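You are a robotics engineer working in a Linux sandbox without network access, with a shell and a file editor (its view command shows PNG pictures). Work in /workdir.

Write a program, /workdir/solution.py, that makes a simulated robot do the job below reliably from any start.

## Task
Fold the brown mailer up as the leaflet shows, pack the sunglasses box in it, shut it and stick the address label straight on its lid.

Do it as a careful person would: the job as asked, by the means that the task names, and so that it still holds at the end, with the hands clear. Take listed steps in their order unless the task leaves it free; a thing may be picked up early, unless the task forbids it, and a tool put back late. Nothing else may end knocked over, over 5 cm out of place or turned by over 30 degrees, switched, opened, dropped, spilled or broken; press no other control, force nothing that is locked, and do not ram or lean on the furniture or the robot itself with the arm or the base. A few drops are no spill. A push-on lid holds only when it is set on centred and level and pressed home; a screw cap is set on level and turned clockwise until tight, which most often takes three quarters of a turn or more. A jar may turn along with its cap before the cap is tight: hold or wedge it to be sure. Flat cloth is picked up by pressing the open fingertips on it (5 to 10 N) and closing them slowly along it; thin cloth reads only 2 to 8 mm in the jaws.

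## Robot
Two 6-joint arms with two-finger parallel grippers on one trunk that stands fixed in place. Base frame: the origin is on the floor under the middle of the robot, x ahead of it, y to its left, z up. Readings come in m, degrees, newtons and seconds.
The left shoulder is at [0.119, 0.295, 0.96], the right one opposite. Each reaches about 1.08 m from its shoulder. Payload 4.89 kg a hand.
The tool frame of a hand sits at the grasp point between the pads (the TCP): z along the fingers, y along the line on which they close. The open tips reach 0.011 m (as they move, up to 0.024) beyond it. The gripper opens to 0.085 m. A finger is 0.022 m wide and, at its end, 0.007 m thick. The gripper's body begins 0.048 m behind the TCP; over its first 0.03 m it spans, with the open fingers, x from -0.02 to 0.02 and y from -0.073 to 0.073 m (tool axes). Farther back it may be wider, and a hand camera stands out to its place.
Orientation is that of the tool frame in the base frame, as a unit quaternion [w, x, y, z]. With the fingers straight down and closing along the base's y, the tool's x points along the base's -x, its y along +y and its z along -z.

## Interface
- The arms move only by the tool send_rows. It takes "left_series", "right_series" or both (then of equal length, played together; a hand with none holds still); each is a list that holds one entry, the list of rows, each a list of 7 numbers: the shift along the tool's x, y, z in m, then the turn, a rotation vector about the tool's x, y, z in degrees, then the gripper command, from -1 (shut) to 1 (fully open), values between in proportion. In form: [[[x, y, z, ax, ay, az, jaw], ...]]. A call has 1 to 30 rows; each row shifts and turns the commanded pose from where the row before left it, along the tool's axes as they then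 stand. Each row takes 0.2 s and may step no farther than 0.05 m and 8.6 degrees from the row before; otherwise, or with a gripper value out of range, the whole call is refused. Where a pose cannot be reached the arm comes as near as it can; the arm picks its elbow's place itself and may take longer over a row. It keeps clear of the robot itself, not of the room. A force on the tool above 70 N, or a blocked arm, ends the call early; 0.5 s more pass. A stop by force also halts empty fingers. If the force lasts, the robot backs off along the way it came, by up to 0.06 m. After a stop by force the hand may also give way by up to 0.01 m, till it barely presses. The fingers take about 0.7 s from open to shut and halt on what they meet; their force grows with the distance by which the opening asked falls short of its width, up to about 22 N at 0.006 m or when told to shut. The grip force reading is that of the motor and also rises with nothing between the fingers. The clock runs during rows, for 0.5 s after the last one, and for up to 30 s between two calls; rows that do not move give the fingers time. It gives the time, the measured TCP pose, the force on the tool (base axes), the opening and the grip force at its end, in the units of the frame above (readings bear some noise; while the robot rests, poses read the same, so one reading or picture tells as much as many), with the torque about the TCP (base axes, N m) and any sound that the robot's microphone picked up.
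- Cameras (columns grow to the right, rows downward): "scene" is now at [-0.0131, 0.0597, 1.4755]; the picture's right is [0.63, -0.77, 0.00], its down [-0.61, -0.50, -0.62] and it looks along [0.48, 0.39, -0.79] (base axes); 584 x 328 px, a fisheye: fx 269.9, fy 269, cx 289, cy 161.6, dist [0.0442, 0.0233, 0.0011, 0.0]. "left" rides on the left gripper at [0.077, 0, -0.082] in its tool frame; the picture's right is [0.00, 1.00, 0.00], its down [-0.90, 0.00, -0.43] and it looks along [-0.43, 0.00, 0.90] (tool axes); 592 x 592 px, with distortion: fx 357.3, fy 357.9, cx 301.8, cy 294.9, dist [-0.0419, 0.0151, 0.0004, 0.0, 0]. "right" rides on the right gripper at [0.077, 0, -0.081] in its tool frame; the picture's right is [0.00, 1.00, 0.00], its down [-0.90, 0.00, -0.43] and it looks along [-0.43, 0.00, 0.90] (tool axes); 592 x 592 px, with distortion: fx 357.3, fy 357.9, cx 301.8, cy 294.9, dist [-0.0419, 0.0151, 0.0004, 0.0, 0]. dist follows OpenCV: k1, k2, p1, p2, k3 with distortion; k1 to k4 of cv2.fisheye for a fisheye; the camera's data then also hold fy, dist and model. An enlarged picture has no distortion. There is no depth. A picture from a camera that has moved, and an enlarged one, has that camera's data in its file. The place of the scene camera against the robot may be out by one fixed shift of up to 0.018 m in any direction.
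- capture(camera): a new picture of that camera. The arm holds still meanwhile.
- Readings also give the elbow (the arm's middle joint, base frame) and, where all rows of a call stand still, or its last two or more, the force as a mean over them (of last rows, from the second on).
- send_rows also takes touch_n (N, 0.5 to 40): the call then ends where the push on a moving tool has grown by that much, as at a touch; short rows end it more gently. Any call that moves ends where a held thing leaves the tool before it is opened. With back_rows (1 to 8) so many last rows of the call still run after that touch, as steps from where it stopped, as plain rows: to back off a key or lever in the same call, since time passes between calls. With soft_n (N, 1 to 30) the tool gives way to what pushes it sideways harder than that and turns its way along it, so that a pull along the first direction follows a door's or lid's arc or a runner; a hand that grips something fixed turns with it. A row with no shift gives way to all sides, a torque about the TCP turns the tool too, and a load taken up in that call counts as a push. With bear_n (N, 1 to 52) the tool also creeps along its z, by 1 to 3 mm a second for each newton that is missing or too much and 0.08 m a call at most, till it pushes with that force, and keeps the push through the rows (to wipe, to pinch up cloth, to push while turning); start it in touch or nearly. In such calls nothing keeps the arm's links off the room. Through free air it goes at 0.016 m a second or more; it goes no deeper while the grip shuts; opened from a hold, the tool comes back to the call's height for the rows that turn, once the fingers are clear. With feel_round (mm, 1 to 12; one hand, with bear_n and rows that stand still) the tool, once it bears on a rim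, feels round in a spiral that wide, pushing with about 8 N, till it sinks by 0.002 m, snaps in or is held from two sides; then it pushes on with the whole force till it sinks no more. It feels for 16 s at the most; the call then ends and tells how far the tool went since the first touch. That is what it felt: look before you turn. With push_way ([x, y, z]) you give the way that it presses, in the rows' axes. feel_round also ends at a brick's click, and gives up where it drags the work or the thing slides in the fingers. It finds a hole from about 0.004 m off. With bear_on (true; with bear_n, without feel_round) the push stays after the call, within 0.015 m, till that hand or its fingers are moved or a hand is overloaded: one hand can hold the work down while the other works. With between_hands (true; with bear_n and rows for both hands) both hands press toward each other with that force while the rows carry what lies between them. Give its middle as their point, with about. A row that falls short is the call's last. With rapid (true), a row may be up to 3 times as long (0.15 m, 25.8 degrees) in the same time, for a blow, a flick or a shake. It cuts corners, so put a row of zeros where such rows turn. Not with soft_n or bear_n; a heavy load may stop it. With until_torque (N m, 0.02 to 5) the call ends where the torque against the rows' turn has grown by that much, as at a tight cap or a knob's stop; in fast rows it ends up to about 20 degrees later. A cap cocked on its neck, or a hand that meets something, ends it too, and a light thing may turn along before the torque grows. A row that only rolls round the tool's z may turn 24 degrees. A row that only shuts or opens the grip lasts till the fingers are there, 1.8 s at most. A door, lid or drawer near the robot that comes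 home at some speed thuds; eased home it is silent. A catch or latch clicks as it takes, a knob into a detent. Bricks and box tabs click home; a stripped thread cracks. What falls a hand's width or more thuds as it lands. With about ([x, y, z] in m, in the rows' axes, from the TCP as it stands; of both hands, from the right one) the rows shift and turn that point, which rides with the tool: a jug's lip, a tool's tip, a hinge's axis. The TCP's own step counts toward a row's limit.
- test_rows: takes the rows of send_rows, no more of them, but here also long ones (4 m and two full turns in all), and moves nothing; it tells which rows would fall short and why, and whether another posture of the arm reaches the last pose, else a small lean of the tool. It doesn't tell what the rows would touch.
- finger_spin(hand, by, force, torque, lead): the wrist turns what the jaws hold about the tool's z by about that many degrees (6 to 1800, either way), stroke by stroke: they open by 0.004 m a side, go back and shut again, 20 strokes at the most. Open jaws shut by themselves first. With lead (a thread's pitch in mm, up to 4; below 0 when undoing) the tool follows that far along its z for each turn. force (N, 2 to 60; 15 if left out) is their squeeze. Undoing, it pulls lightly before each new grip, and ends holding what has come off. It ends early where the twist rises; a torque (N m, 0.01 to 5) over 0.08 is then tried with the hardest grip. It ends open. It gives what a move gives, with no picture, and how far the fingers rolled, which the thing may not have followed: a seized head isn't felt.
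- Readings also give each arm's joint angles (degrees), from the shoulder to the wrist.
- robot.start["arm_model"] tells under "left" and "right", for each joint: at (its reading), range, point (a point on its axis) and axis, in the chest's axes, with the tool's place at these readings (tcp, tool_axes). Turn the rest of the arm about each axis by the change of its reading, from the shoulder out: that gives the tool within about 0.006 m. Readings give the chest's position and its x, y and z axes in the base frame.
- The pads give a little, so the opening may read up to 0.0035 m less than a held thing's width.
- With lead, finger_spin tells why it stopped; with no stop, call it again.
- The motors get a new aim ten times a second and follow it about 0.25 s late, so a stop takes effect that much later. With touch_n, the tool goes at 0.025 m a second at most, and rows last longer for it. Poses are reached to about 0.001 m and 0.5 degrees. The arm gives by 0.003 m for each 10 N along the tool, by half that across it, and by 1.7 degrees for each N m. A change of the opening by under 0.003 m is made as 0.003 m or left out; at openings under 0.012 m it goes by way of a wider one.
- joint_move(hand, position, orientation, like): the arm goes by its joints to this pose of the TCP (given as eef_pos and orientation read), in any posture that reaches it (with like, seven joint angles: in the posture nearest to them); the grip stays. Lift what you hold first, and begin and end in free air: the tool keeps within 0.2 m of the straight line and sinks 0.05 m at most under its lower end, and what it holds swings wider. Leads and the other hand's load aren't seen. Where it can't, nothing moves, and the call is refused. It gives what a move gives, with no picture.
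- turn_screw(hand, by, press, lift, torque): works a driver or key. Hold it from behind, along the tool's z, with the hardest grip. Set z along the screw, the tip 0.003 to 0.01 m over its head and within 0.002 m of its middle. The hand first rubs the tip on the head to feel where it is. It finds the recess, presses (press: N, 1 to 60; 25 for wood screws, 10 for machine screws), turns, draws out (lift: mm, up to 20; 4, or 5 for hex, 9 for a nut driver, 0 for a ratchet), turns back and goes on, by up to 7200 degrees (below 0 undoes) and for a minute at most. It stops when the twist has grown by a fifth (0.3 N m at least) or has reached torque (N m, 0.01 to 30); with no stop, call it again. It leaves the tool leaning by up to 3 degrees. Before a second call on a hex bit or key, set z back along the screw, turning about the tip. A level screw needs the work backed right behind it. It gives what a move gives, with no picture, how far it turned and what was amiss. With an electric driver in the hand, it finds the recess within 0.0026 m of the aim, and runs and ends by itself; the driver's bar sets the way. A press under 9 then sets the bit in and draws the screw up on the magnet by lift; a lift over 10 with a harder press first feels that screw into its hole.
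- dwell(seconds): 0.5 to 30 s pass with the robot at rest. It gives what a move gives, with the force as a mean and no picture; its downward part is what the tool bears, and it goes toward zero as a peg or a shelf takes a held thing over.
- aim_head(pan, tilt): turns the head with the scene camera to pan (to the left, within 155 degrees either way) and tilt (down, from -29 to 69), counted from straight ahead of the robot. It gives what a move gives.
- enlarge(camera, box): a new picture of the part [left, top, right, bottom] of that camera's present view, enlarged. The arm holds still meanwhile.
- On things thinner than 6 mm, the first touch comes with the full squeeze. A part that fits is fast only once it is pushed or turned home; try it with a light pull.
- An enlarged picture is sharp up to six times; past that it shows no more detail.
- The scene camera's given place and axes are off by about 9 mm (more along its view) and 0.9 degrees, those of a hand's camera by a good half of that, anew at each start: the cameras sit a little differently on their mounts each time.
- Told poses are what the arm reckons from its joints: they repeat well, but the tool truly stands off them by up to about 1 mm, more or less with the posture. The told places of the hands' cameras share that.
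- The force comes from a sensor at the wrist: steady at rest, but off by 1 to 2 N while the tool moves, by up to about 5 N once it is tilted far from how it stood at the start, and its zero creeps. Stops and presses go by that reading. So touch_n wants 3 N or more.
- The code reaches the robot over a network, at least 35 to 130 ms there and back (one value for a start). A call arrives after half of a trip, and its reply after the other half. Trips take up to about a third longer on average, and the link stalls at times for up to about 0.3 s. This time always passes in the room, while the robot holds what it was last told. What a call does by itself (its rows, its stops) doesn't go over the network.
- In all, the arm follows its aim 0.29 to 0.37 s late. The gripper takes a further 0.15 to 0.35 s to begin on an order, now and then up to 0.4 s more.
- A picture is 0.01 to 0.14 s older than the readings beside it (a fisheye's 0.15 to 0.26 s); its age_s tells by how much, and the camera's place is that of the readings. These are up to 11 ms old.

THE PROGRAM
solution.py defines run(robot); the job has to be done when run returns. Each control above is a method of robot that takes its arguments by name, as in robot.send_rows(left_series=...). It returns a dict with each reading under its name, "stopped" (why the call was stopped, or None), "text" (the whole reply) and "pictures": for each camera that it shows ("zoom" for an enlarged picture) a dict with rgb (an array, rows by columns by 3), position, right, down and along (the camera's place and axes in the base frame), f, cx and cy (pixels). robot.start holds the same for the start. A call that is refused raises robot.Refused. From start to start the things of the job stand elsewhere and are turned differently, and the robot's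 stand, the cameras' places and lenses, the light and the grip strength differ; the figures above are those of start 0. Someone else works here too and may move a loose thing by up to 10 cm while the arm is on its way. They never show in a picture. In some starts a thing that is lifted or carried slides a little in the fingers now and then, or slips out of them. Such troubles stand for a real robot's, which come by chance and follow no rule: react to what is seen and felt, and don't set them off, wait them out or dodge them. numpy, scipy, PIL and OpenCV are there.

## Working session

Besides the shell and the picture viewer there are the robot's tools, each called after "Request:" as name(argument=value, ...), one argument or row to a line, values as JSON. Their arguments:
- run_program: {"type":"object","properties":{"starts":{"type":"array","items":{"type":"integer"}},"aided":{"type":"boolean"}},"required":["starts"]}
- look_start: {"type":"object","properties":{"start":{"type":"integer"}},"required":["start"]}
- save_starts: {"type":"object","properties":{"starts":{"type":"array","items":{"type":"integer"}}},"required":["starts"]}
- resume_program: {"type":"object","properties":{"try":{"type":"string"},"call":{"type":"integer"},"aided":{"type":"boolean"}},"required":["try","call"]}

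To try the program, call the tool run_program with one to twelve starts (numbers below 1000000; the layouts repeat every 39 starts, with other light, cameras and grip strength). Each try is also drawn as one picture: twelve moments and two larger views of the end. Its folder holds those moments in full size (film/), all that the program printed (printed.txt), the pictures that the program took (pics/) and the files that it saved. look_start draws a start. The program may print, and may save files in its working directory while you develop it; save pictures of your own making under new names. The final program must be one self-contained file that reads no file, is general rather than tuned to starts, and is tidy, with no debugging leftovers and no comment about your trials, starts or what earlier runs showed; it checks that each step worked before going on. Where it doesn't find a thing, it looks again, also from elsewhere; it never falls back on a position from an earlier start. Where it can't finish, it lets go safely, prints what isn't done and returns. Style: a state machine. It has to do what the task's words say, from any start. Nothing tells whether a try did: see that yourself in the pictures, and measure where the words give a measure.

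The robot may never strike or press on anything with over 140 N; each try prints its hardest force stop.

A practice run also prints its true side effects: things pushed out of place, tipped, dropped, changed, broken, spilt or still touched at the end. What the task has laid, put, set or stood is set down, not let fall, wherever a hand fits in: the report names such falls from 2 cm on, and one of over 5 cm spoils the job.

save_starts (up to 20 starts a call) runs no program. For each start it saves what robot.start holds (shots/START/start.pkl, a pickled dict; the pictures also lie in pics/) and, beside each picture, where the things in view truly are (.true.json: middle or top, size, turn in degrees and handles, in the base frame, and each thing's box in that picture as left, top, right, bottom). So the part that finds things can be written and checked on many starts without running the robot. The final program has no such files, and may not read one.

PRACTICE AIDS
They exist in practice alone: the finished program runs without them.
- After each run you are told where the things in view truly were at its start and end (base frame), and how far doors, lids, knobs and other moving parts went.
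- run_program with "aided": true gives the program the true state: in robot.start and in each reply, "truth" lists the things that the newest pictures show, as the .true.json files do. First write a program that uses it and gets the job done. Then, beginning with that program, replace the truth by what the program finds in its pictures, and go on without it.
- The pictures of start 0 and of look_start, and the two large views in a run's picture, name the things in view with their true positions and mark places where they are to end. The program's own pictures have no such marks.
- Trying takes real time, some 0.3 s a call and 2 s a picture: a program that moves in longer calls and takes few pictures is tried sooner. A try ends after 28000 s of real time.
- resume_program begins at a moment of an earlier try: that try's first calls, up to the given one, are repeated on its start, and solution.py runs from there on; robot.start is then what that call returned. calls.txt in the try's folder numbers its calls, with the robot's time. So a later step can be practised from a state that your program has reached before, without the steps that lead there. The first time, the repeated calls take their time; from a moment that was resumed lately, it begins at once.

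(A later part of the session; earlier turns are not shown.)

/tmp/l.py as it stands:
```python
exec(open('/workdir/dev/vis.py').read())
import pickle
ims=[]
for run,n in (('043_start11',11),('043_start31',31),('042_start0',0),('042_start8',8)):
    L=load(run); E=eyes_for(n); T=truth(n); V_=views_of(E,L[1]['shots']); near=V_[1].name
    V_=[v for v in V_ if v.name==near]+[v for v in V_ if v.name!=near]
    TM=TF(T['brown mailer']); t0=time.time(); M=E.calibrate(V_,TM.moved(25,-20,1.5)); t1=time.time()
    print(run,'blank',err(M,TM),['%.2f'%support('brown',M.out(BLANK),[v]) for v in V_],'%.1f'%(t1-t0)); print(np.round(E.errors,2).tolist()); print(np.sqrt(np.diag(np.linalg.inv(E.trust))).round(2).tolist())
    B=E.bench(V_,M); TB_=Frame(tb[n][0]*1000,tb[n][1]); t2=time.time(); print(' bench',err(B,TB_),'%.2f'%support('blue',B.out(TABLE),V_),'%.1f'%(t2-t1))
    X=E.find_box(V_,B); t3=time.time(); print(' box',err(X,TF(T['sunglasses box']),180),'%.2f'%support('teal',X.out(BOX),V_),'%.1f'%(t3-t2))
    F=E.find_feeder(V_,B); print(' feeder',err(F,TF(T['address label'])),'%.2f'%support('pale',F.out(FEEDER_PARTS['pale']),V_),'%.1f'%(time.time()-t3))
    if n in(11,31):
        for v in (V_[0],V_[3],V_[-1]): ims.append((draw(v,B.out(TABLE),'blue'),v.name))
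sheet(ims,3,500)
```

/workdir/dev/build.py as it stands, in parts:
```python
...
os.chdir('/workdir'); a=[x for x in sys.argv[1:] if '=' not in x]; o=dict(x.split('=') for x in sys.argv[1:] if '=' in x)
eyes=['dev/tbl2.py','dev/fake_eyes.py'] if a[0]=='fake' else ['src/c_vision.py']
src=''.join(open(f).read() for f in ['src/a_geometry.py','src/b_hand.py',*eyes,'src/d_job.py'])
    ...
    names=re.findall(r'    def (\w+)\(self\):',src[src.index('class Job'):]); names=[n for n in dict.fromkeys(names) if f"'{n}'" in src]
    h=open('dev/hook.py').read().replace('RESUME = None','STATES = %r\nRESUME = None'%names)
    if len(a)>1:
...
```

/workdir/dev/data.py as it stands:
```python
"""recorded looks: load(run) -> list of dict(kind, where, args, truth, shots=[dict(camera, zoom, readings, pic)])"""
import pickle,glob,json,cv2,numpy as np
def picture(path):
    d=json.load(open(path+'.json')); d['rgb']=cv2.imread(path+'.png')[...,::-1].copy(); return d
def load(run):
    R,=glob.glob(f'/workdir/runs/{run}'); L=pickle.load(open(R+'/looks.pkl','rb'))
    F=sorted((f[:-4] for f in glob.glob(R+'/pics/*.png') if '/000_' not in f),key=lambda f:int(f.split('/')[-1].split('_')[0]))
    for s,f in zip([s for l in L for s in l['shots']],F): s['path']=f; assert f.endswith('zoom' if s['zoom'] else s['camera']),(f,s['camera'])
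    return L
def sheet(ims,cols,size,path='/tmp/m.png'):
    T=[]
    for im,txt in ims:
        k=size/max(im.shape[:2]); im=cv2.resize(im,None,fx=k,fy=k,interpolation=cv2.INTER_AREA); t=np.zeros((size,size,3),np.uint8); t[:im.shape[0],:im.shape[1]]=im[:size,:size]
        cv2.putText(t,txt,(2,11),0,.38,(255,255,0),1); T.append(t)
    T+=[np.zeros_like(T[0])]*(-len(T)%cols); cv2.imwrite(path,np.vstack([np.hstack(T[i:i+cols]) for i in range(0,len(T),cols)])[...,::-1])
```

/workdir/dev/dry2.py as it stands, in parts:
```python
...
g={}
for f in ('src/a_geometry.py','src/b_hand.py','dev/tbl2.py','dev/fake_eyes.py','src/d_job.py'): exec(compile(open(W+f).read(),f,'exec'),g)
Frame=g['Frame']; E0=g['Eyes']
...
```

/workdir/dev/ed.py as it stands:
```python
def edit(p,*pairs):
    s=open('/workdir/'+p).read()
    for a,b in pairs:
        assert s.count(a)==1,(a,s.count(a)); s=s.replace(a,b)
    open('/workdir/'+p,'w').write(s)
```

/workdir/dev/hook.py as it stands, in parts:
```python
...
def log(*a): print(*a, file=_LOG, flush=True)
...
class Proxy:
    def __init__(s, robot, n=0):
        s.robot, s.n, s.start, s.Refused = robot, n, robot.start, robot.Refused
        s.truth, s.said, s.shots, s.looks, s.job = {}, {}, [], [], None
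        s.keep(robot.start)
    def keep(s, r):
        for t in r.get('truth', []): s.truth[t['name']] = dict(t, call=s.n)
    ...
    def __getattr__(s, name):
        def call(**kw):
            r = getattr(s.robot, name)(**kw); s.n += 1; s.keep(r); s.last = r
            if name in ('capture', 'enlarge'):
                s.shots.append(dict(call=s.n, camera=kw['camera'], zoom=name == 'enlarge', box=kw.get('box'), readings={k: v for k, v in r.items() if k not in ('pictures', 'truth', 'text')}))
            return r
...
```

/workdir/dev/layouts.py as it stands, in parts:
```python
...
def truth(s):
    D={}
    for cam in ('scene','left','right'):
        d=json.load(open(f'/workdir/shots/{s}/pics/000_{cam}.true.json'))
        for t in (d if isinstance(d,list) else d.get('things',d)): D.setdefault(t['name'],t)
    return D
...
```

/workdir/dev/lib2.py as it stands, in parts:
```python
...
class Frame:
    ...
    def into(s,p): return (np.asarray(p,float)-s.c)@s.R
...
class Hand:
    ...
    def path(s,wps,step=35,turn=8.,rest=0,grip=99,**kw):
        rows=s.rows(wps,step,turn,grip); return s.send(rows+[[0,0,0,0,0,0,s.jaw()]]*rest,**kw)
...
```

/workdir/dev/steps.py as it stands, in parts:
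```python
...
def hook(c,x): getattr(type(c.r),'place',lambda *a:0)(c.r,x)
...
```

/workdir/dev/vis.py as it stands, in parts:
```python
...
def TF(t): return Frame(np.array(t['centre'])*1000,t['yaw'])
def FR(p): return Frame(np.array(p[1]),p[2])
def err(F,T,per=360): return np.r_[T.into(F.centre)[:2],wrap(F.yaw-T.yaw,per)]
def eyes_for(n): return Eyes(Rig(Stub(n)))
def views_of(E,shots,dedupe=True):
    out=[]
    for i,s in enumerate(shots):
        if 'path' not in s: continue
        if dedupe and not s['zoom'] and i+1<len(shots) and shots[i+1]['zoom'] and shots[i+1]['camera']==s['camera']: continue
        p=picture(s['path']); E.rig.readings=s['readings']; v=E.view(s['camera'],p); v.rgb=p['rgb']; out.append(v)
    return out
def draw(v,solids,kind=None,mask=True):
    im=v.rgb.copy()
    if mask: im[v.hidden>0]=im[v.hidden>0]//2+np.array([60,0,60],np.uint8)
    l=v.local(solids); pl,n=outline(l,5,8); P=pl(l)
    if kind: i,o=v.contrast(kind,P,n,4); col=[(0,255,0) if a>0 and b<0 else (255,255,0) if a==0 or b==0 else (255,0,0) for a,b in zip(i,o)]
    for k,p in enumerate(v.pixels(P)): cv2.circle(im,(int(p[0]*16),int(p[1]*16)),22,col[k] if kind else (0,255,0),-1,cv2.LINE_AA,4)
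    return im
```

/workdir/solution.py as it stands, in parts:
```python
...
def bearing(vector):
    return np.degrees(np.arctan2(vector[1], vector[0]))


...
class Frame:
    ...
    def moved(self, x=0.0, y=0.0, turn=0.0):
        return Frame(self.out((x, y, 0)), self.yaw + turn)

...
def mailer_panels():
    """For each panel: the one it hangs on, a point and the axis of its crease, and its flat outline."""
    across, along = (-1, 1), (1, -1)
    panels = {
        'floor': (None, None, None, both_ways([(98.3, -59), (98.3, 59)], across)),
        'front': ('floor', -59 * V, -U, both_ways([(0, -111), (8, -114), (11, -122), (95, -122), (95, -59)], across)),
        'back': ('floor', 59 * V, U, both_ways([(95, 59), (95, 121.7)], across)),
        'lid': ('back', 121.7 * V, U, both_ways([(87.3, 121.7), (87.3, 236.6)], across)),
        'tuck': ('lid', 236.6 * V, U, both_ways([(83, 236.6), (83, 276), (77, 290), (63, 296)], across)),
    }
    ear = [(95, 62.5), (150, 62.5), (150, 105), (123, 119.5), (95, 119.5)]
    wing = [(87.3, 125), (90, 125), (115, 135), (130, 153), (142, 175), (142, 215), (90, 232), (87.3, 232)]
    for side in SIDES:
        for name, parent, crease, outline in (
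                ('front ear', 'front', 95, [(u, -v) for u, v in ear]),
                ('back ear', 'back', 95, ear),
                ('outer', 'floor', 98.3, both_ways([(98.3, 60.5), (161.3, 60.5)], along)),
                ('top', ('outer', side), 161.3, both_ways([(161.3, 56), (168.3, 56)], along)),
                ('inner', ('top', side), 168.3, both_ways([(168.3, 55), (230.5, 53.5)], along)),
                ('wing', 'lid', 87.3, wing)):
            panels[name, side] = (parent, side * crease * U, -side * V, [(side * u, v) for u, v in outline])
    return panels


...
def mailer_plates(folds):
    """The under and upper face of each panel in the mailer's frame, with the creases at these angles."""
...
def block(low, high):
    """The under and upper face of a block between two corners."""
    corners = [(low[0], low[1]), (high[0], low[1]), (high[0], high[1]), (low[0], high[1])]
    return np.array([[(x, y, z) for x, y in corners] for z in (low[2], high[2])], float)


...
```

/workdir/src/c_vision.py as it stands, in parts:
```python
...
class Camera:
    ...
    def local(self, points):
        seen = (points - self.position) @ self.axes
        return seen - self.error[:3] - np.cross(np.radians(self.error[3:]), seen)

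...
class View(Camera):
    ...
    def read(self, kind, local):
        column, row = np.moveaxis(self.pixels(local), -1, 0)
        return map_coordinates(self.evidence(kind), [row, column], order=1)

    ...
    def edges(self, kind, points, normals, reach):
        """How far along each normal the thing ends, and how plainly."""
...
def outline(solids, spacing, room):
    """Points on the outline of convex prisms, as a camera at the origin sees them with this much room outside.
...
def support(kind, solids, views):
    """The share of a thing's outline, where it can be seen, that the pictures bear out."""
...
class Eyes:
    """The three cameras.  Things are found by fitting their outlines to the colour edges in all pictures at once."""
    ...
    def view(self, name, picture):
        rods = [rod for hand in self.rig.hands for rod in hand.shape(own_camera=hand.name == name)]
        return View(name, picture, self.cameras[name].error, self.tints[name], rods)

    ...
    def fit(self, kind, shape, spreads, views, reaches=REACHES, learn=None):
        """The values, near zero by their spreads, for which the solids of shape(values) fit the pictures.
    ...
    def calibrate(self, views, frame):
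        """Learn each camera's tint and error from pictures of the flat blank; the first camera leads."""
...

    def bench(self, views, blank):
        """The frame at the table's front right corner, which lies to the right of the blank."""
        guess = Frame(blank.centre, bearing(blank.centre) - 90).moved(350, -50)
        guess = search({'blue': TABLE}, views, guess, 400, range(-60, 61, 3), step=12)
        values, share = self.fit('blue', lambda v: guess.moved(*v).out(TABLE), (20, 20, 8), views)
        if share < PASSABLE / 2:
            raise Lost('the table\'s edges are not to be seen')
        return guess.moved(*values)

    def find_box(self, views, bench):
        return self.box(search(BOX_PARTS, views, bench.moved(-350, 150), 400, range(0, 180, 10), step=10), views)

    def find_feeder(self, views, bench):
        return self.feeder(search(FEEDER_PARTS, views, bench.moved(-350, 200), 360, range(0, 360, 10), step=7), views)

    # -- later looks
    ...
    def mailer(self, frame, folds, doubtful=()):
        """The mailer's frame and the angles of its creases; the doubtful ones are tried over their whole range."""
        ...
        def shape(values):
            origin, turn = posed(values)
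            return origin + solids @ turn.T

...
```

View /tmp/m.png

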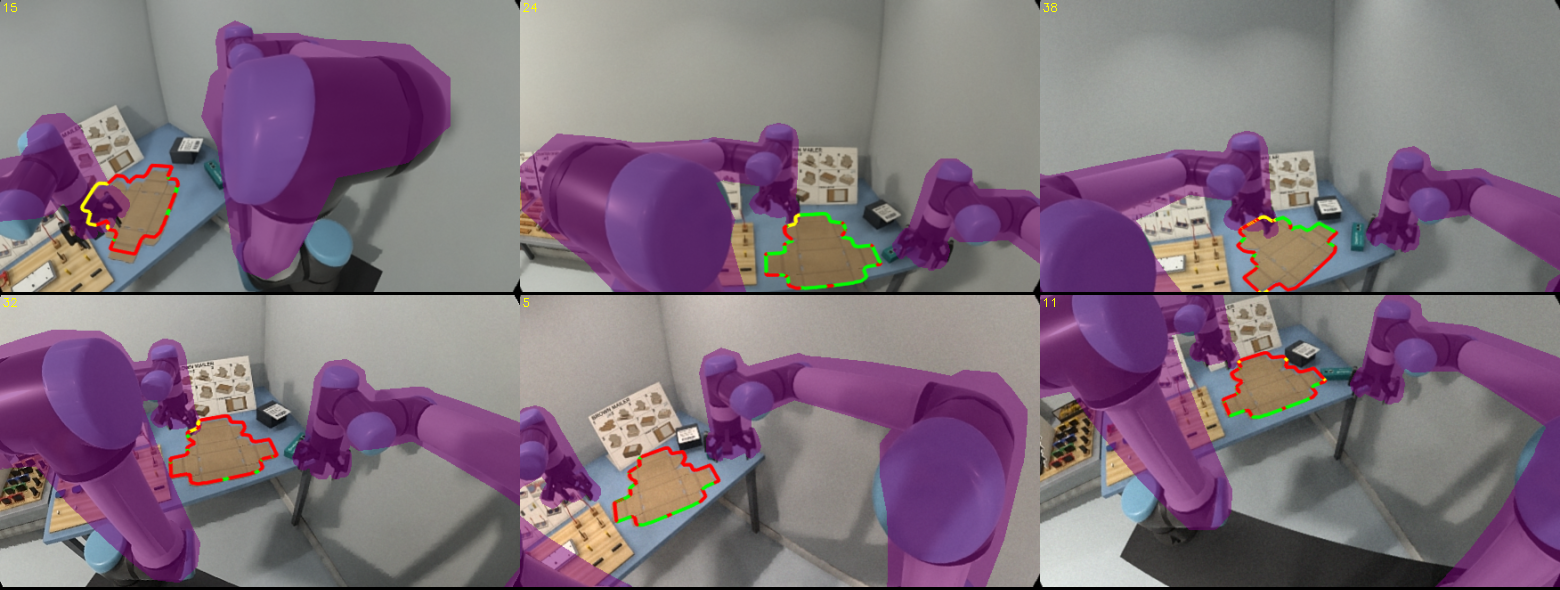

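```bash
cd /workdir && python - <<'E'
import sys; sys.path.insert(0,'/workdir/dev')
from ed import edit
s=open('dev/vis.py').read()
a=s.index("def views_of"); b=s.index("def draw")
s=s[:a]+'''import re,os
def widths(path):
    W={'l':[(0,85.)],'r':[(0,85.)]}
    for line in open(os.path.dirname(os.path.dirname(path))+'/log.txt'):
        m=re.match(r'(\\d+) t\\d+ \\S* ([lr]) \\d+ tip .* w([\\d.]+)',line)
        if m: W[m[2]].append((int(m[1]),float(m[3])))
    return W
def views_of(E,shots,dedupe=True):
    out=[]; shots=[s for s in shots if 'path' in s]
    if not shots: return []
    W=widths(shots[0]['path'])
    for i,s in enumerate(shots):
        if dedupe and not s['zoom'] and i+1<len(shots) and shots[i+1]['zoom'] and shots[i+1]['camera']==s['camera']: continue
        p=picture(s['path']); r=s['readings']
        if 'left_eef_pos' not in r:
            r={}
            for h in('left','right'):
                o=min((t for t in shots if t['camera']==h),key=lambda t:abs(t['call']-s['call']+.4)); q=json.load(open(o['path']+'.json')); _,pl,tu=E.mounts[h]
                ax=np.array([q['right'],q['down'],q['along']]).T@tu.T; x,y,z,w=Rotation.from_matrix(ax).as_quat()
                r.update({h+'_eef_pos':np.array(q['position'])-ax@pl/1000,h+'_orientation':[w,x,y,z],h+'_gripper_width':[w for c,w in W[h[0]] if c<=s['call']][-1]/1000})
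        E.rig.readings=r; v=E.view(s['camera'],p); v.rgb=p['rgb']; out.append(v)
    return out
'''+s[b:]
open('dev/vis.py','w').write(s)
edit('dev/hook.py',("readings={k: v for k, v in r.items() if k not in ('pictures', 'truth', 'text')}","readings={k: v for k, v in s.moved.items() if k not in ('pictures', 'truth', 'text', 'arm_model')}"),
("s.keep(r); s.last = r\n","s.keep(r); s.last = r\n            if 'left_eef_pos' in r: s.moved = r\n"),
("        s.keep(robot.start)\n","        s.keep(robot.start); s.moved = robot.start\n"))
E
rm /tmp/m.png; python /tmp/l.py
```

```text
043_start11 blank [ 0.6 -0.9 -0.3] ['0.96', '0.96', '0.95', '0.95', '0.95', '0.95', '0.95'] 0.5
[[0.65, 2.15, -1.71, -0.37, -0.24, 0.24], [1.38, -2.68, -1.5, 0.18, -0.12, -0.16], [12.09, 3.53, -15.57, 0.51, 0.1, 0.29]]
[1.46, 1.3, 0.83, 0.14, 0.17, 0.22, 2.57, 1.5, 1.33, 0.12, 0.21, 0.15, 4.06, 2.06, 2.28, 0.12, 0.18, 0.19]
 bench [852.5 -97.9   3.1] 0.28 4.1
 box [-2.9  0.6 -0. ] 0.98 2.1
 feeder [ 3.2 -0.3 -0.3] 0.98 12.3
043_start31 blank [ 1.6 -1.2  0.1] ['0.95', '0.95', '0.94', '0.93', '0.96', '0.96', '0.96'] 0.9
[[-1.86, 0.91, -8.14, -0.1, 0.13, 0.24], [2.86, 2.15, 0.96, -0.24, -0.17, 0.03], [-2.31, -6.58, -4.54, 0.55, -0.54, -0.56]]
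[2.27, 1.77, 1.26, 0.13, 0.21, 0.16, 1.4, 1.41, 0.85, 0.15, 0.17, 0.22, 3.37, 2.07, 1.58, 0.12, 0.2, 0.18]
 bench [ 543.1 -142.5   -2.6] 0.29 4.5
 box [3.3 3.6 0.5] 0.95 2.3
 feeder [4.9 3.  0.5] 0.89 13.5
042_start0 blank [ 0.9 -0.3 -0.4] ['0.95', '0.96', '0.95', '0.95', '0.95', '0.95', '0.95'] 0.6
[[-2.96, -2.19, -1.61, 0.07, -0.19, 0.05], [1.08, -1.07, 4.71, 0.2, -0.1, -0.2], [13.54, 0.51, -17.33, -0.72, 1.31, 0.25]]
[1.39, 1.46, 0.87, 0.16, 0.16, 0.21, 2.26, 1.86, 1.31, 0.14, 0.21, 0.15, 3.41, 2.4, 2.13, 0.14, 0.18, 0.19]
 bench [ 835.8 -127.5   -0.5] 0.38 4.5
 box [3.7 2.8 0.3] 0.97 2.4
 feeder [ 6.2  0.3 -0.2] 0.96 12.5
042_start8 blank [-0.2  0.8  0.4] ['0.96', '0.96', '0.96', '0.96', '0.95', '0.95', '0.95'] 0.5
[[-1.37, 0.4, 5.94, -0.1, 0.32, -0.01], [2.64, -3.28, -13.26, -0.0, 0.12, 0.2], [-4.5, 25.08, -20.16, 0.77, -0.91, 0.38]]
[2.26, 1.86, 1.26, 0.14, 0.21, 0.14, 1.42, 1.38, 0.83, 0.15, 0.16, 0.21, 3.75, 1.83, 1.71, 0.11, 0.2, 0.18]
 bench [ 835.4 -164.5    0.1] 0.43 4.2
 box [ 0.8 -0.5  0.3] 0.97 2.4
 feeder [3.4 2.  0. ] 0.90 12.3
```

View /tmp/m.png

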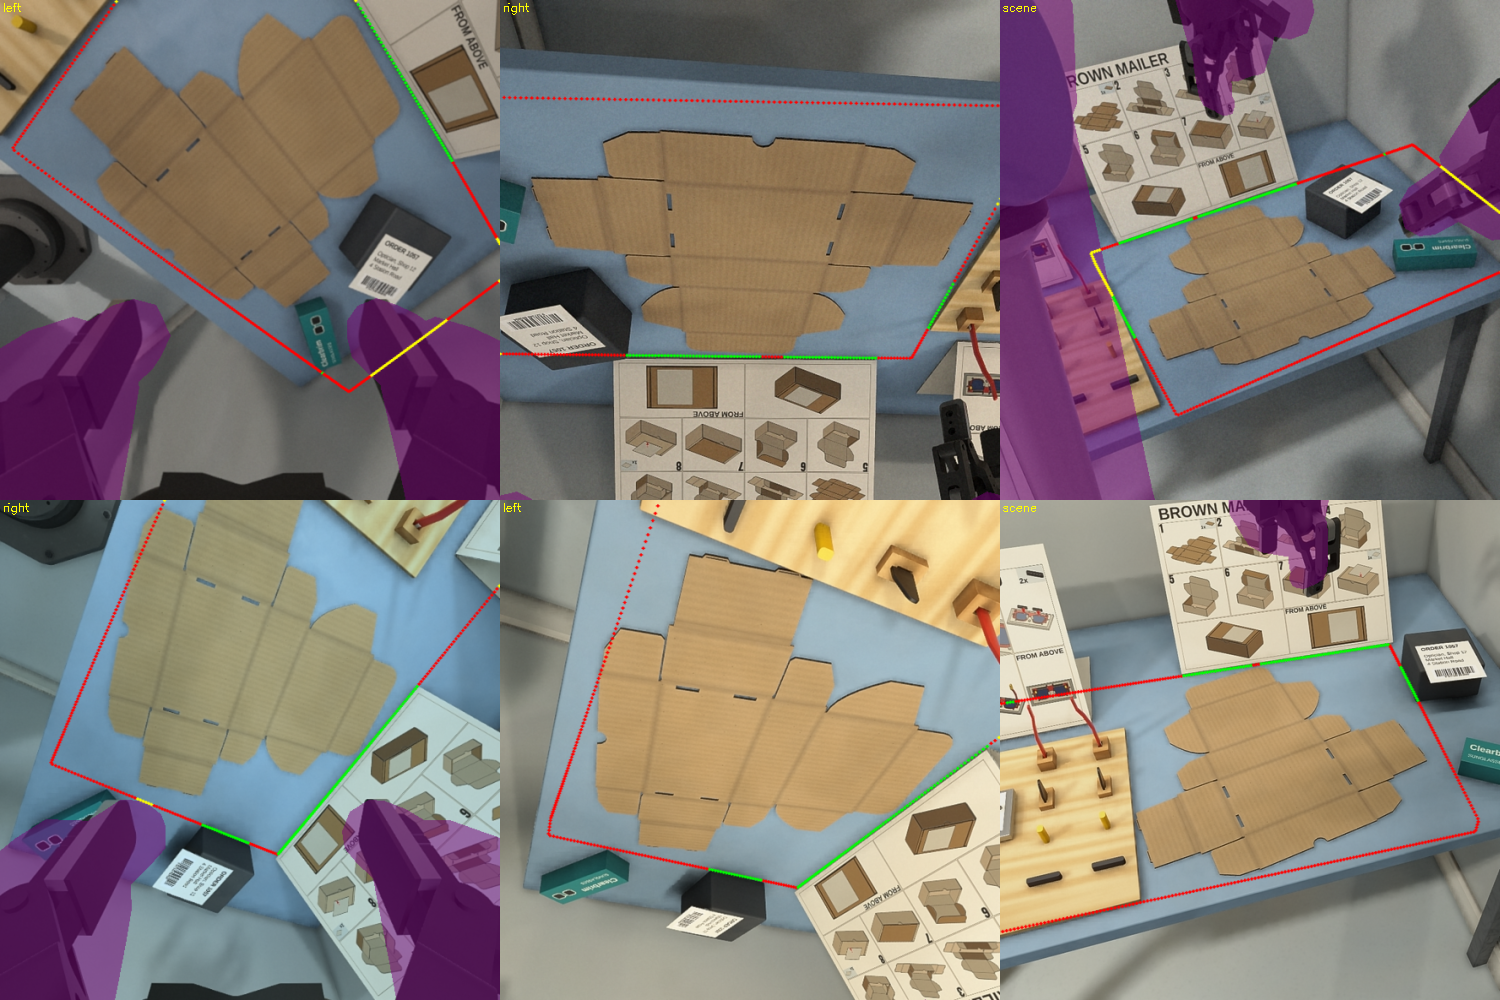

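```bash
cd /workdir && python - <<'E'
import sys; sys.path.insert(0,'/workdir/dev')
from ed import edit
s=open('src/c_vision.py').read()
a=s.index("    def bench(self"); b=s.index("    def find_box")
s=s[:a]+'''    def bench(self, views, blank):
        """The frame at the table's front right corner: where the blue of its top ends in two straight lines."""
        points = blank.out([(x, y, 0) for x in range(-700, 701, 7) for y in range(-700, 701, 7)])
        votes = sum(view.read('blue', view.local(points)) for view in views)
        points, options = points[votes > 1.5], []
        for turn in np.arange(-60, 60, 0.5):
            frame = Frame(blank.centre, bearing(blank.centre) - 90 + turn)
            x, y, _ = frame.into(points).T
            right, front = np.percentile(x, 99.7), np.percentile(y, 0.3)
            options.append((np.sum(x > right - 20) + np.sum(y < front + 20), frame.moved(right, front)))
        guess = max(options, key=lambda option: option[0])[1]
        values, _ = self.fit('blue', lambda v: guess.moved(*v).out(TABLE), (20, 20, 8), views)
        return guess.moved(*values)

'''+s[b:]
open('src/c_vision.py','w').write(s)
edit('src/a_geometry.py',("TABLE = block((-800, 0, -30), (0, 450, 0))","TABLE = block((-2000, 0, -30), (0, 2000, 0))"))
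E
cat > /tmp/l.py <<'E'
exec(open('/workdir/dev/vis.py').read())
ims=[]; res=[]
for run,n in (('043_start11',11),('043_start31',31),('042_start0',0),('042_start8',8)):
    L=load(run); E=eyes_for(n); T=truth(n); V_=views_of(E,L[1]['shots']); near=V_[1].name
    V_=[v for v in V_ if v.name==near]+[v for v in V_ if v.name!=near]
    TM=TF(T['brown mailer']); t0=time.time(); M=E.calibrate(V_,TM.moved(25,-20,1.5)); t1=time.time()
    B=E.bench(V_,M); TB_=Frame(tb[n][0]*1000,tb[n][1]); t2=time.time(); print(' bench',err(B,TB_),'%.2f'%support('blue',B.out(TABLE),V_),'%.1f'%(t2-t1))
    x,sh=E.fit('blue',lambda v:B.moved(*v[:3]).out(block((-2000,0,-30-v[3]),(0,2000,0))),(20,20,8,20),V_); print('   thick',x,sh)
    if n in(11,31):
        for v in (V_[0],V_[3],V_[-1]): ims.append((draw(v,B.out(TABLE),'blue'),v.name))
    # rectified brown evidence
    u,w=np.meshgrid(np.arange(-245,245,.5),np.arange(310,-135,-.5)); P=M.out(np.dstack([u,w,0*u+2]))
    res+=[v.read('brown',v.local(P)) for v in V_[:3]]
sheet(ims,3,400)
A=np.array(res); A=A.sum(0)/np.maximum((A!=0).sum(0),1); A=(A+A[:,::-1])/2; im=cv2.cvtColor(((A+1)*110).astype(np.uint8),cv2.COLOR_GRAY2BGR)[:,490:]; im=cv2.resize(im,None,fx=1.5,fy=1.5)
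for pl in BLANK: cv2.polylines(im,[(np.c_[pl[0][:,0]*3,(310-pl[0][:,1])*3]*16).astype(np.int32)],True,(0,0,255),1,cv2.LINE_AA,4)
m=cv2.imread('/tmp/m.png'); H=im.shape[0]; m=np.vstack([m,np.zeros((H-m.shape[0],m.shape[1],3),np.uint8)]); cv2.imwrite('/tmp/m.png',np.hstack([m,im]))
E
rm /tmp/m.png; python /tmp/l.py
```

```text
 bench [ 745.7 -168.5   -0.1] 0.72 0.7
   thick [ 0.1  0.   0.  -1.5] 0.7229470452801228
 bench [ 747.9 -164.6    0.3] 0.76 0.3
   thick [ 0.3 -0.2 -0.  -3. ] 0.7545592705167173
 bench [ 748.4 -170.4   -0.3] 0.53 0.6
   thick [ 0.4 -0.1  0.  -2.9] 0.5324149108589952
 bench [ 745.8 -164.9    0.1] 0.77 0.4
   thick [-0.  -0.1 -0.  -0.8] 0.771513353115727
```

View /tmp/m.png

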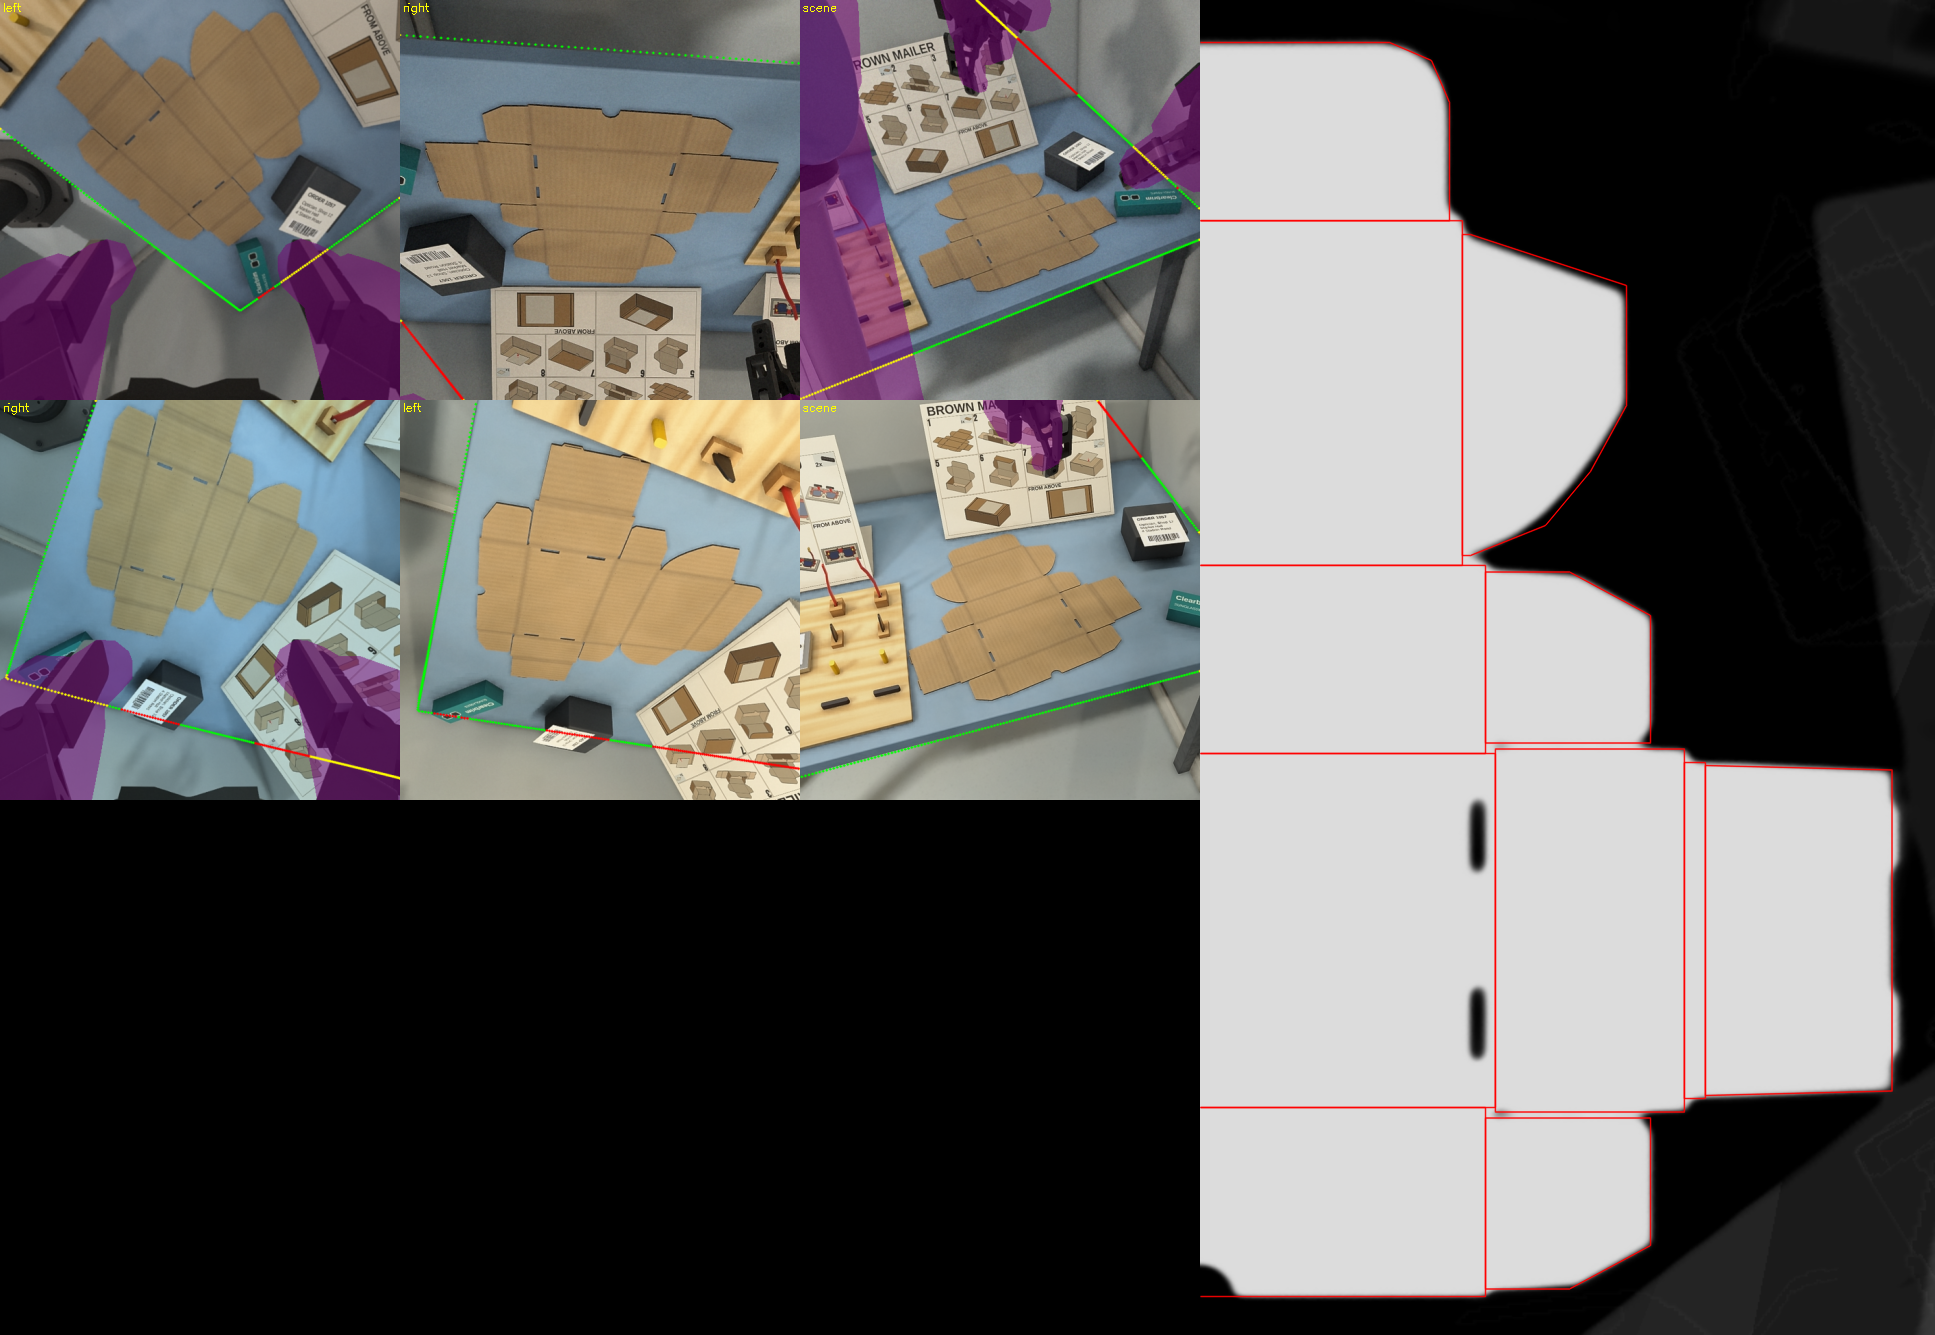

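```bash
cd /workdir && python - <<'E'
import sys; sys.path.insert(0,'/workdir/dev')
from ed import edit
edit('src/a_geometry.py',("wing = [(87.3, 125), (90, 125), (115, 135), (130, 153), (142, 175), (142, 215), (90, 232), (87.3, 232)]","wing = [(87.3, 124.5), (91, 124.5), (113, 135), (128, 152), (141, 175), (141, 213), (87.3, 231)]"),
("[(168.3, 55), (230.5, 53.5)]","[(168.3, 55), (231, 53.5)]"),("(0, 2000, 0))","(0, 2000, 0))"),("block((-2000, 0, -30)","block((-2000, 0, -29)"))
E
cat >> dev/vis.py <<'E'
SHORT={'front':'fw','back':'bw','lid':'lid','tuck':'tuck'}; TN={'front':'front wall','back':'back wall','lid':'lid','tuck':'tuck flap'}
for s_,n_ in ((-1,'left'),(1,'right')):
    for k_,v_,c_ in (('front ear','front ear','fe'),('back ear','back ear','be'),('outer','outer wall','ow'),('top','wall top','wt'),('inner','inner wall','iw'),('wing','lid wing','wing')): TN[k_,s_]=n_+' '+v_; SHORT[k_,s_]=n_[0]+c_
def tfolds(l): return {k:l['truth'].get('brown mailer '+n,{}).get('now',0) for k,n in TN.items()}
def calibrated(L,n):
    E=eyes_for(n); l=[l for l in L if l['kind']=='calibrate'][0]; V_=views_of(E,l['shots']); cnt=lambda c:sum(v.name==c for v in V_); near=max(('left','right'),key=cnt)
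    V_=[v for v in V_ if v.name==near]+[v for v in V_ if v.name!=near]; M=E.calibrate(V_,TF(truth(n%39)['brown mailer']).moved(10,5,1)); return E,V_,M
_fit=Eyes.fit
def _f2(s,*a,**k): r=_fit(s,*a,**k); s.shares=getattr(s,'shares',[])+[round(r[1],2)]; return r
Eyes.fit=_f2
E
cat > /tmp/l.py <<'E'
exec(open('/workdir/dev/vis.py').read())
for run,n in (('043_start11',11),('043_start31',31),('042_start0',0),('042_start8',8)):
    L=load(run); E,_,_=calibrated(L,n); print(run)
    for i,l in enumerate(L[5:],5):
        V_=views_of(E,l['shots']); E.around=lambda *a,**k:V_; E.shares=[]; t0=time.time()
        if not V_: continue
        try:
            if l['kind']=='mailer':
                f0={k:l['args'][1].get(k,0) for k in CREASES}; F,f=E.mailer(FR(l['args'][0]),f0); T=TF(l['truth']['brown mailer']); tf=tfolds(l)
                print(i,l['where'].split('<')[1].split(':')[0],err(F,T),E.shares,'%.1f'%(time.time()-t0),' '.join('%s%.0f/%.0f(%.0f)'%(SHORT[k],f[k],tf[k],f0[k]) for k in CREASES if abs(f[k]-tf[k])>3.5))
            elif l['kind'] in('box','feeder'):
                F=getattr(E,l['kind'])(FR(l['args'][0])); print(i,l['kind'],err(F,TF(l['truth']['sunglasses box' if l['kind']=='box' else 'address label']),180),E.shares)
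        except Lost as e: print(i,e,E.shares)
E
python /tmp/l.py
```

```text
043_start11
5 hover [ 1.4 -0.7 -0.2] [np.float64(0.97)] 0.2 
6 align [ 0.3 -1.3  0.2] [np.float64(0.96)] 0.5 
7 hover [ 0.  -2.3  0.2] [np.float64(0.97)] 0.5 
8 lift_back [ 0.9 -2.9 -0.2] [np.float64(0.95)] 0.2 
9 raise_back [ 0.8 -2.7  0.2] [np.float64(0.96)] 0.2 
10 hover [0.  0.9 0.1] [np.float64(0.92)] 0.2 
11 raise_front [-1.5  1.5 -0.1] [np.float64(0.92)] 0.4 
12 raise_front [-1.3  0.   0.6] [np.float64(0.94)] 0.2 fw101/88(92) lfe-21/-15(-33) rfe-20/-15(-33)
13 hover [ 0.7 -1.7  0.5] [np.float64(0.97)] 0.2 
14 present_side [3.2 0.9 0.2] [np.float64(0.77), np.float64(0.77)] 0.6 lbe-37/-41(-42)
15 fold_ears [ 3.6 -0.8  0.3] [np.float64(0.88)] 0.2 
16 fold_ears [ 1.  -1.2 -0.2] [np.float64(0.92)] 0.2 
17 raise_side [ 2.4 -0.7 -0.1] [np.float64(0.92)] 0.2 
18 fold_wing [ 3.1  0.1 -0.2] [np.float64(0.87)] 0.2 rwt90/80(90) riw90/99(90) rwing-1/10(-1)
19 fold_wing [ 3.8  0.3 -0.2] [np.float64(0.93)] 0.2 
20 hover [2.5 1.8 0. ] [np.float64(0.98)] 0.2 
21 present_side [-0.2 -0.6 -0.5] [np.float64(0.94)] 0.2 
22 fold_ears [-0.  -2.4 -0.6] [np.float64(0.92)] 0.4 
23 fold_ears [ 0.7 -1.8 -0.8] [np.float64(0.92)] 0.2 
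24 raise_side [-0.1 -0.5  0.2] [np.float64(0.95)] 0.4 
25 crease_tuck [-1.2 -0.6  0.3] [np.float64(0.95)] 0.2 
26 fold_wing [-1.8 -0.2 -0.3] [np.float64(0.92)] 0.3 
27 fold_wing [-1.7 -0.8  0.3] [np.float64(0.93)] 0.2 
28 face_front [ 3.7  1.1 -0.5] [np.float64(0.97)] 0.5 tuck46/50(50) row94/90(90) rwing92/88(92)
29 box [-1.9  0.8 -0.1] [np.float64(0.95)]
30 box [-2.   1.  -0.3] [np.float64(0.96)]
31 box [-1.9  1.5 -0.3] [np.float64(0.92)]
32 pack [ 1.1  0.4 -0.6] [np.float64(0.82), np.float64(0.82)] 0.7 
33 pack [ 1.4  0.5 -0.4] [np.float64(0.96)] 0.3 
34 shut [ 4.5  1.7 -0.3] [np.float64(0.96)] 0.6 low86/90(90)
35 shut [ 5.  -0.2 -0.2] [np.float64(0.98)] 0.2 low85/90(90)
36 feeder [ 2.4  0.8 -0.7] [np.float64(0.79), np.float64(0.79)]
38 stick_label [ 5.4  0.2 -0.1] [np.float64(0.93)] 0.4 lid84/91(91) low85/90(90)
39 hover [ 4.8 -0.8  0.4] [np.float64(0.96)] 0.2 low85/90(90)
40 rub_label [5.1 0.3 0.5] [np.float64(0.96)] 0.2 low85/90(90)
043_start31
5 hover [ 2.1 -0.5  0.2] [np.float64(0.96)] 0.2 
6 align [ 2.6 -1.   0.1] [np.float64(0.97)] 0.2 
7 hover [ 2.9 -1.9 -0.1] [np.float64(0.96)] 0.3 
8 align [ 3.2 -1.2 -0.2] [np.float64(0.97)] 0.4 
9 hover [ 3.3 -1.2 -0.2] [np.float64(0.97)] 0.4 
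10 align [ 3.3 -1.3 -0. ] [np.float64(0.97)] 0.5 
11 hover [ 2.6 -0.8  0. ] [np.float64(0.98)] 0.2 
12 align [ 1.9 -0.8 -0.1] [np.float64(0.97)] 0.7 
13 hover [ 2.  -1.4 -0.2] [np.float64(0.97)] 0.6 
14 lift_back [ 1.9 -2.2  0.6] [np.float64(0.88)] 0.5 
15 raise_back [ 2.1 -1.2 -0.3] [np.float64(0.94)] 0.2 
16 hover [ 0.   0.5 -0.5] [np.float64(0.92)] 0.2 
17 raise_front [0.1 1.2 0.1] [np.float64(0.71), np.float64(0.92)] 1.3 
18 the mailer is not to be seen [np.float64(0.1), np.float64(0.37)]
19 the mailer is not to be seen [np.float64(0.38), np.float64(0.42)]
20 the mailer is not to be seen [np.float64(0.37), np.float64(0.42)]
042_start0
5 hover [ 1.3 -0.4 -0.4] [np.float64(0.96)] 0.2 
6 align [ 1.5 -0.2 -0.7] [np.float64(0.98)] 0.4 
7 hover [ 1.4 -0.6 -0.6] [np.float64(0.97)] 0.2 
8 align [ 1.3 -1.  -0.6] [np.float64(0.97)] 0.2 
9 hover [ 1.6 -0.5 -0.7] [np.float64(0.97)] 0.3 
10 align [ 1.8 -0.9 -0. ] [np.float64(0.97)] 0.2 
11 hover [ 1.2 -1.5  0.1] [np.float64(0.97)] 0.2 
12 align [ 1.2 -1.4 -0.4] [np.float64(0.97)] 0.2 
13 hover [ 1.9 -0.8 -0.5] [np.float64(0.97)] 0.2 
14 align [ 1.2 -1.3  0.2] [np.float64(0.97)] 0.2 
15 hover [ 0.6 -2.   0.3] [np.float64(0.97)] 0.4 
16 align [-0.  -2.7 -0.2] [np.float64(0.95)] 0.2 
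17 hover [ 0.  -2.7 -0.1] [np.float64(0.94)] 0.2 
18 align [ 0.6 -2.5 -0.4] [np.float64(0.94)] 0.2 
19 hover [ 1.  -1.9 -0.5] [np.float64(0.93)] 0.1 
20 align [ 1.4 -2.1 -0.3] [np.float64(0.97)] 0.2 
21 hover [ 1.2 -2.8 -0.1] [np.float64(0.97)] 0.2 
22 lift_back [-0.  -3.9 -0.2] [np.float64(0.94)] 0.2 
23 raise_back [-0.2 -2.6  0. ] [np.float64(0.97)] 0.1 
24 hover [ 0.3 -0.6  0. ] [np.float64(0.93)] 0.2 
25 raise_front [-0.8  0.  -0.2] [np.float64(0.89)] 0.2 
26 raise_front [-1.  -0.8  0.1] [np.float64(0.91)] 0.2 fw104/88(92) lfe-20/-14(-33) rfe-22/-14(-33)
27 hover [ 0.3 -1.   0.1] [np.float64(0.96)] 0.2 
28 present_side [ 1.6  0.7 -0.5] [np.float64(0.94)] 0.3 
29 fold_ears [ 1.3 -0.7 -0.6] [np.float64(0.91)] 0.2 
30 raise_side [ 2.1  1.1 -0.8] [np.float64(0.79), np.float64(0.79)] 0.8 rfe90/-11(90) rbe90/79(90)
042_start8
5 box [0.5 0.2 0.3] [np.float64(0.95)]
6 box [1.6 0.5 0.4] [np.float64(0.95)]
7 hover [-0.   0.8  0.4] [np.float64(0.98)] 0.2 
8 align [-0.3  0.   0.5] [np.float64(0.97)] 0.5 
9 hover [-0.6 -0.7  0.5] [np.float64(0.97)] 0.2 
10 align [-0.1 -1.3 -0.1] [np.float64(0.96)] 0.4 
11 hover [ 0.3 -0.6 -0. ] [np.float64(0.97)] 0.2 
12 align [ 0.2 -0.4 -0.1] [np.float64(0.97)] 0.2 
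13 hover [-0.8 -1.5 -0.1] [np.float64(0.96)] 0.4 
14 lift_back [-1.4 -1.4 -0.3] [np.float64(0.91)] 0.2 
15 raise_back [-0.  -0.8  0.6] [np.float64(0.96)] 1.0 
16 hover [-0.2  0.   0.5] [np.float64(0.92)] 0.4 
17 raise_front [ 0.1 -0.4 -0.5] [np.float64(0.88)] 0.2 
```

```bash
cd /workdir && sed -i 's/round(r\[1\],2)/round(float(r[1]),2)/' dev/vis.py && cat > /tmp/l.py <<'E'
exec(open('/workdir/dev/vis.py').read())
np.set_printoptions(precision=2)
for run,n,last in (('043_start11',11,41),('043_start31',31,17),('042_start0',0,30),('042_start8',8,18)):
    L=load(run); E,V0,M=calibrated(L,n); print(run); cal=E.errors.copy()
    D=[(V0,TF(truth(n)['brown mailer']).out(BLANK))]
    for l in L[5:last]:
        if l['kind']=='mailer' and l['shots']: D.append((views_of(E,l['shots']),TF(l['truth']['brown mailer']).out(mailer_plates(tfolds(l)))))
    for c,name in enumerate(CAMERAS):
        for it,reach in enumerate((10,6,4,4)):
            J=[];R=[];W=[];I=[]
            for k,(Vs,S) in enumerate(D):
                for v in Vs:
                    if v.name!=name: continue
                    lo=v.local(S); pl,nr=outline(lo,5,reach); P=pl(lo); f,w=v.edges('brown',P,nr,reach)
                    J.append(np.c_[-nr,np.radians(np.cross(nr,P)),np.ones(len(P)),(nr[:,:2]*P[:,:2]).sum(1)/100]); R.append(f); W.append(w/(1+(P[:,2]/v.focal[0])**2)); I.append(np.full(len(P),k))
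            J,R,W,I=map(np.concatenate,(J,R,W,I)); out=[]
            for cols in (8,7):
                x=np.zeros(cols)
                for _ in range(6): w=W/(1+((R-J[:,:cols]@x)/2)**2)**2; x=np.linalg.solve((J[:,:cols].T*w)@J[:,:cols],(J[:,:cols].T*w)@R)
                out.append(x)
            E.errors[c]+=x[:6]
        r=R-J[:,:7]@x
        print(' ',name,'survey',cal[c],'truth',E.errors[c],'swell %.2f'%x[6],'f%% %.2f'%out[0][7],'rms %.2f'%np.sqrt((w*r*r).sum()/w.sum()))
E
python /tmp/l.py; python - <<'E'
import pickle
L=pickle.load(open('/workdir/runs/043_start11/looks.pkl','rb'))
for i in (5,6,7,8,33,34,35,38,39,40): print(i,{k:v for k,v in L[i]['truth']['brown mailer'].items() if k in('centre','yaw','call','size')},L[i]['call'])
E
```

```text
043_start11
  left survey [ 1.15  2.41 -1.42 -0.34 -0.27  0.19] truth [ 3.09  3.84  2.73 -0.06 -0.42  0.08] swell -0.55 f% -0.84 rms 0.80
  right survey [ 1.26 -2.52 -1.19  0.2  -0.1  -0.19] truth [ 2.97  0.42  3.42  0.43 -0.18 -0.23] swell -0.25 f% -0.30 rms 0.84
  scene survey [ 11.84   3.06 -15.74   0.49   0.12   0.25] truth [ 10.24  -7.21 -10.89   0.05   0.13   0.19] swell -0.47 f% -1.32 rms 0.71
043_start31
  left survey [-1.56  0.66 -7.89 -0.11  0.11  0.23] truth [ 0.68  0.24 -5.65  0.    0.07  0.3 ] swell -0.43 f% -0.64 rms 0.74
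  right survey [ 2.58  2.68  1.43 -0.18 -0.14  0.01] truth [ 2.26  5.85  4.9   0.17 -0.1   0.14] swell -0.34 f% -0.55 rms 0.86
  scene survey [-2.77 -7.28 -4.54  0.52 -0.52 -0.6 ] truth [ -7.61 -10.73  -2.49   0.33  -0.4   -0.61] swell -0.08 f% -1.82 rms 0.68
042_start0
  left survey [-2.97 -1.71 -0.81  0.14 -0.21  0.11] truth [-2.17  0.32  2.49  0.34 -0.15 -0.12] swell -0.28 f% -0.49 rms 0.88
  right survey [ 0.51 -1.54  5.08  0.17 -0.08 -0.11] truth [-0.33 -0.85 10.77  0.27  0.13 -0.37] swell -0.37 f% -0.80 rms 0.69
  scene survey [ 14.4   -0.12 -17.23  -0.74   1.27   0.35] truth [ 23.61  -1.84 -16.06  -0.79   0.71   0.18] swell -0.04 f% -2.33 rms 0.71
042_start8
  left survey [-0.81  0.16  5.86 -0.12  0.28 -0.04] truth [-1.2  -1.37  9.86 -0.16  0.23  0.17] swell -0.27 f% -0.57 rms 0.77
  right survey [  2.24  -2.96 -12.95   0.04   0.17   0.18] truth [  3.61  -3.75 -11.21   0.06  -0.07   0.47] swell -0.28 f% -0.68 rms 0.79
  scene survey [ -4.46  24.2  -20.46   0.73  -0.91   0.36] truth [ -7.7   19.56 -15.74   0.45  -0.72   0.5 ] swell -0.46 f% -2.55 rms 0.79
5 {'centre': [0.731, 0.36, 0.741], 'size': [0.196, 0.118, 0.003], 'yaw': -45.0, 'call': 20} 20
6 {'centre': [0.612, 0.276, 0.742], 'size': [0.196, 0.118, 0.003], 'yaw': -46.0, 'call': 28} 28
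7 {'centre': [0.612, 0.276, 0.742], 'size': [0.196, 0.118, 0.003], 'yaw': -46.0, 'call': 33} 33
8 {'centre': [0.609, 0.273, 0.741], 'size': [0.196, 0.118, 0.003], 'yaw': -47.0, 'call': 48} 48
33 {'centre': [0.676, 0.357, 0.741], 'size': [0.196, 0.118, 0.003], 'yaw': -110.0, 'call': 279} 279
34 {'centre': [0.676, 0.358, 0.741], 'size': [0.196, 0.118, 0.003], 'yaw': -110.0, 'call': 285} 285
35 {'centre': [0.675, 0.36, 0.741], 'size': [0.196, 0.118, 0.003], 'yaw': -109.0, 'call': 302} 302
38 {'centre': [0.675, 0.36, 0.741], 'size': [0.196, 0.118, 0.003], 'yaw': -109.0, 'call': 324} 324
39 {'centre': [0.673, 0.361, 0.741], 'size': [0.196, 0.118, 0.003], 'yaw': -108.0, 'call': 337} 337
40 {'centre': [0.673, 0.361, 0.741], 'size': [0.196, 0.118, 0.003], 'yaw': -108.0, 'call': 378} 378
```

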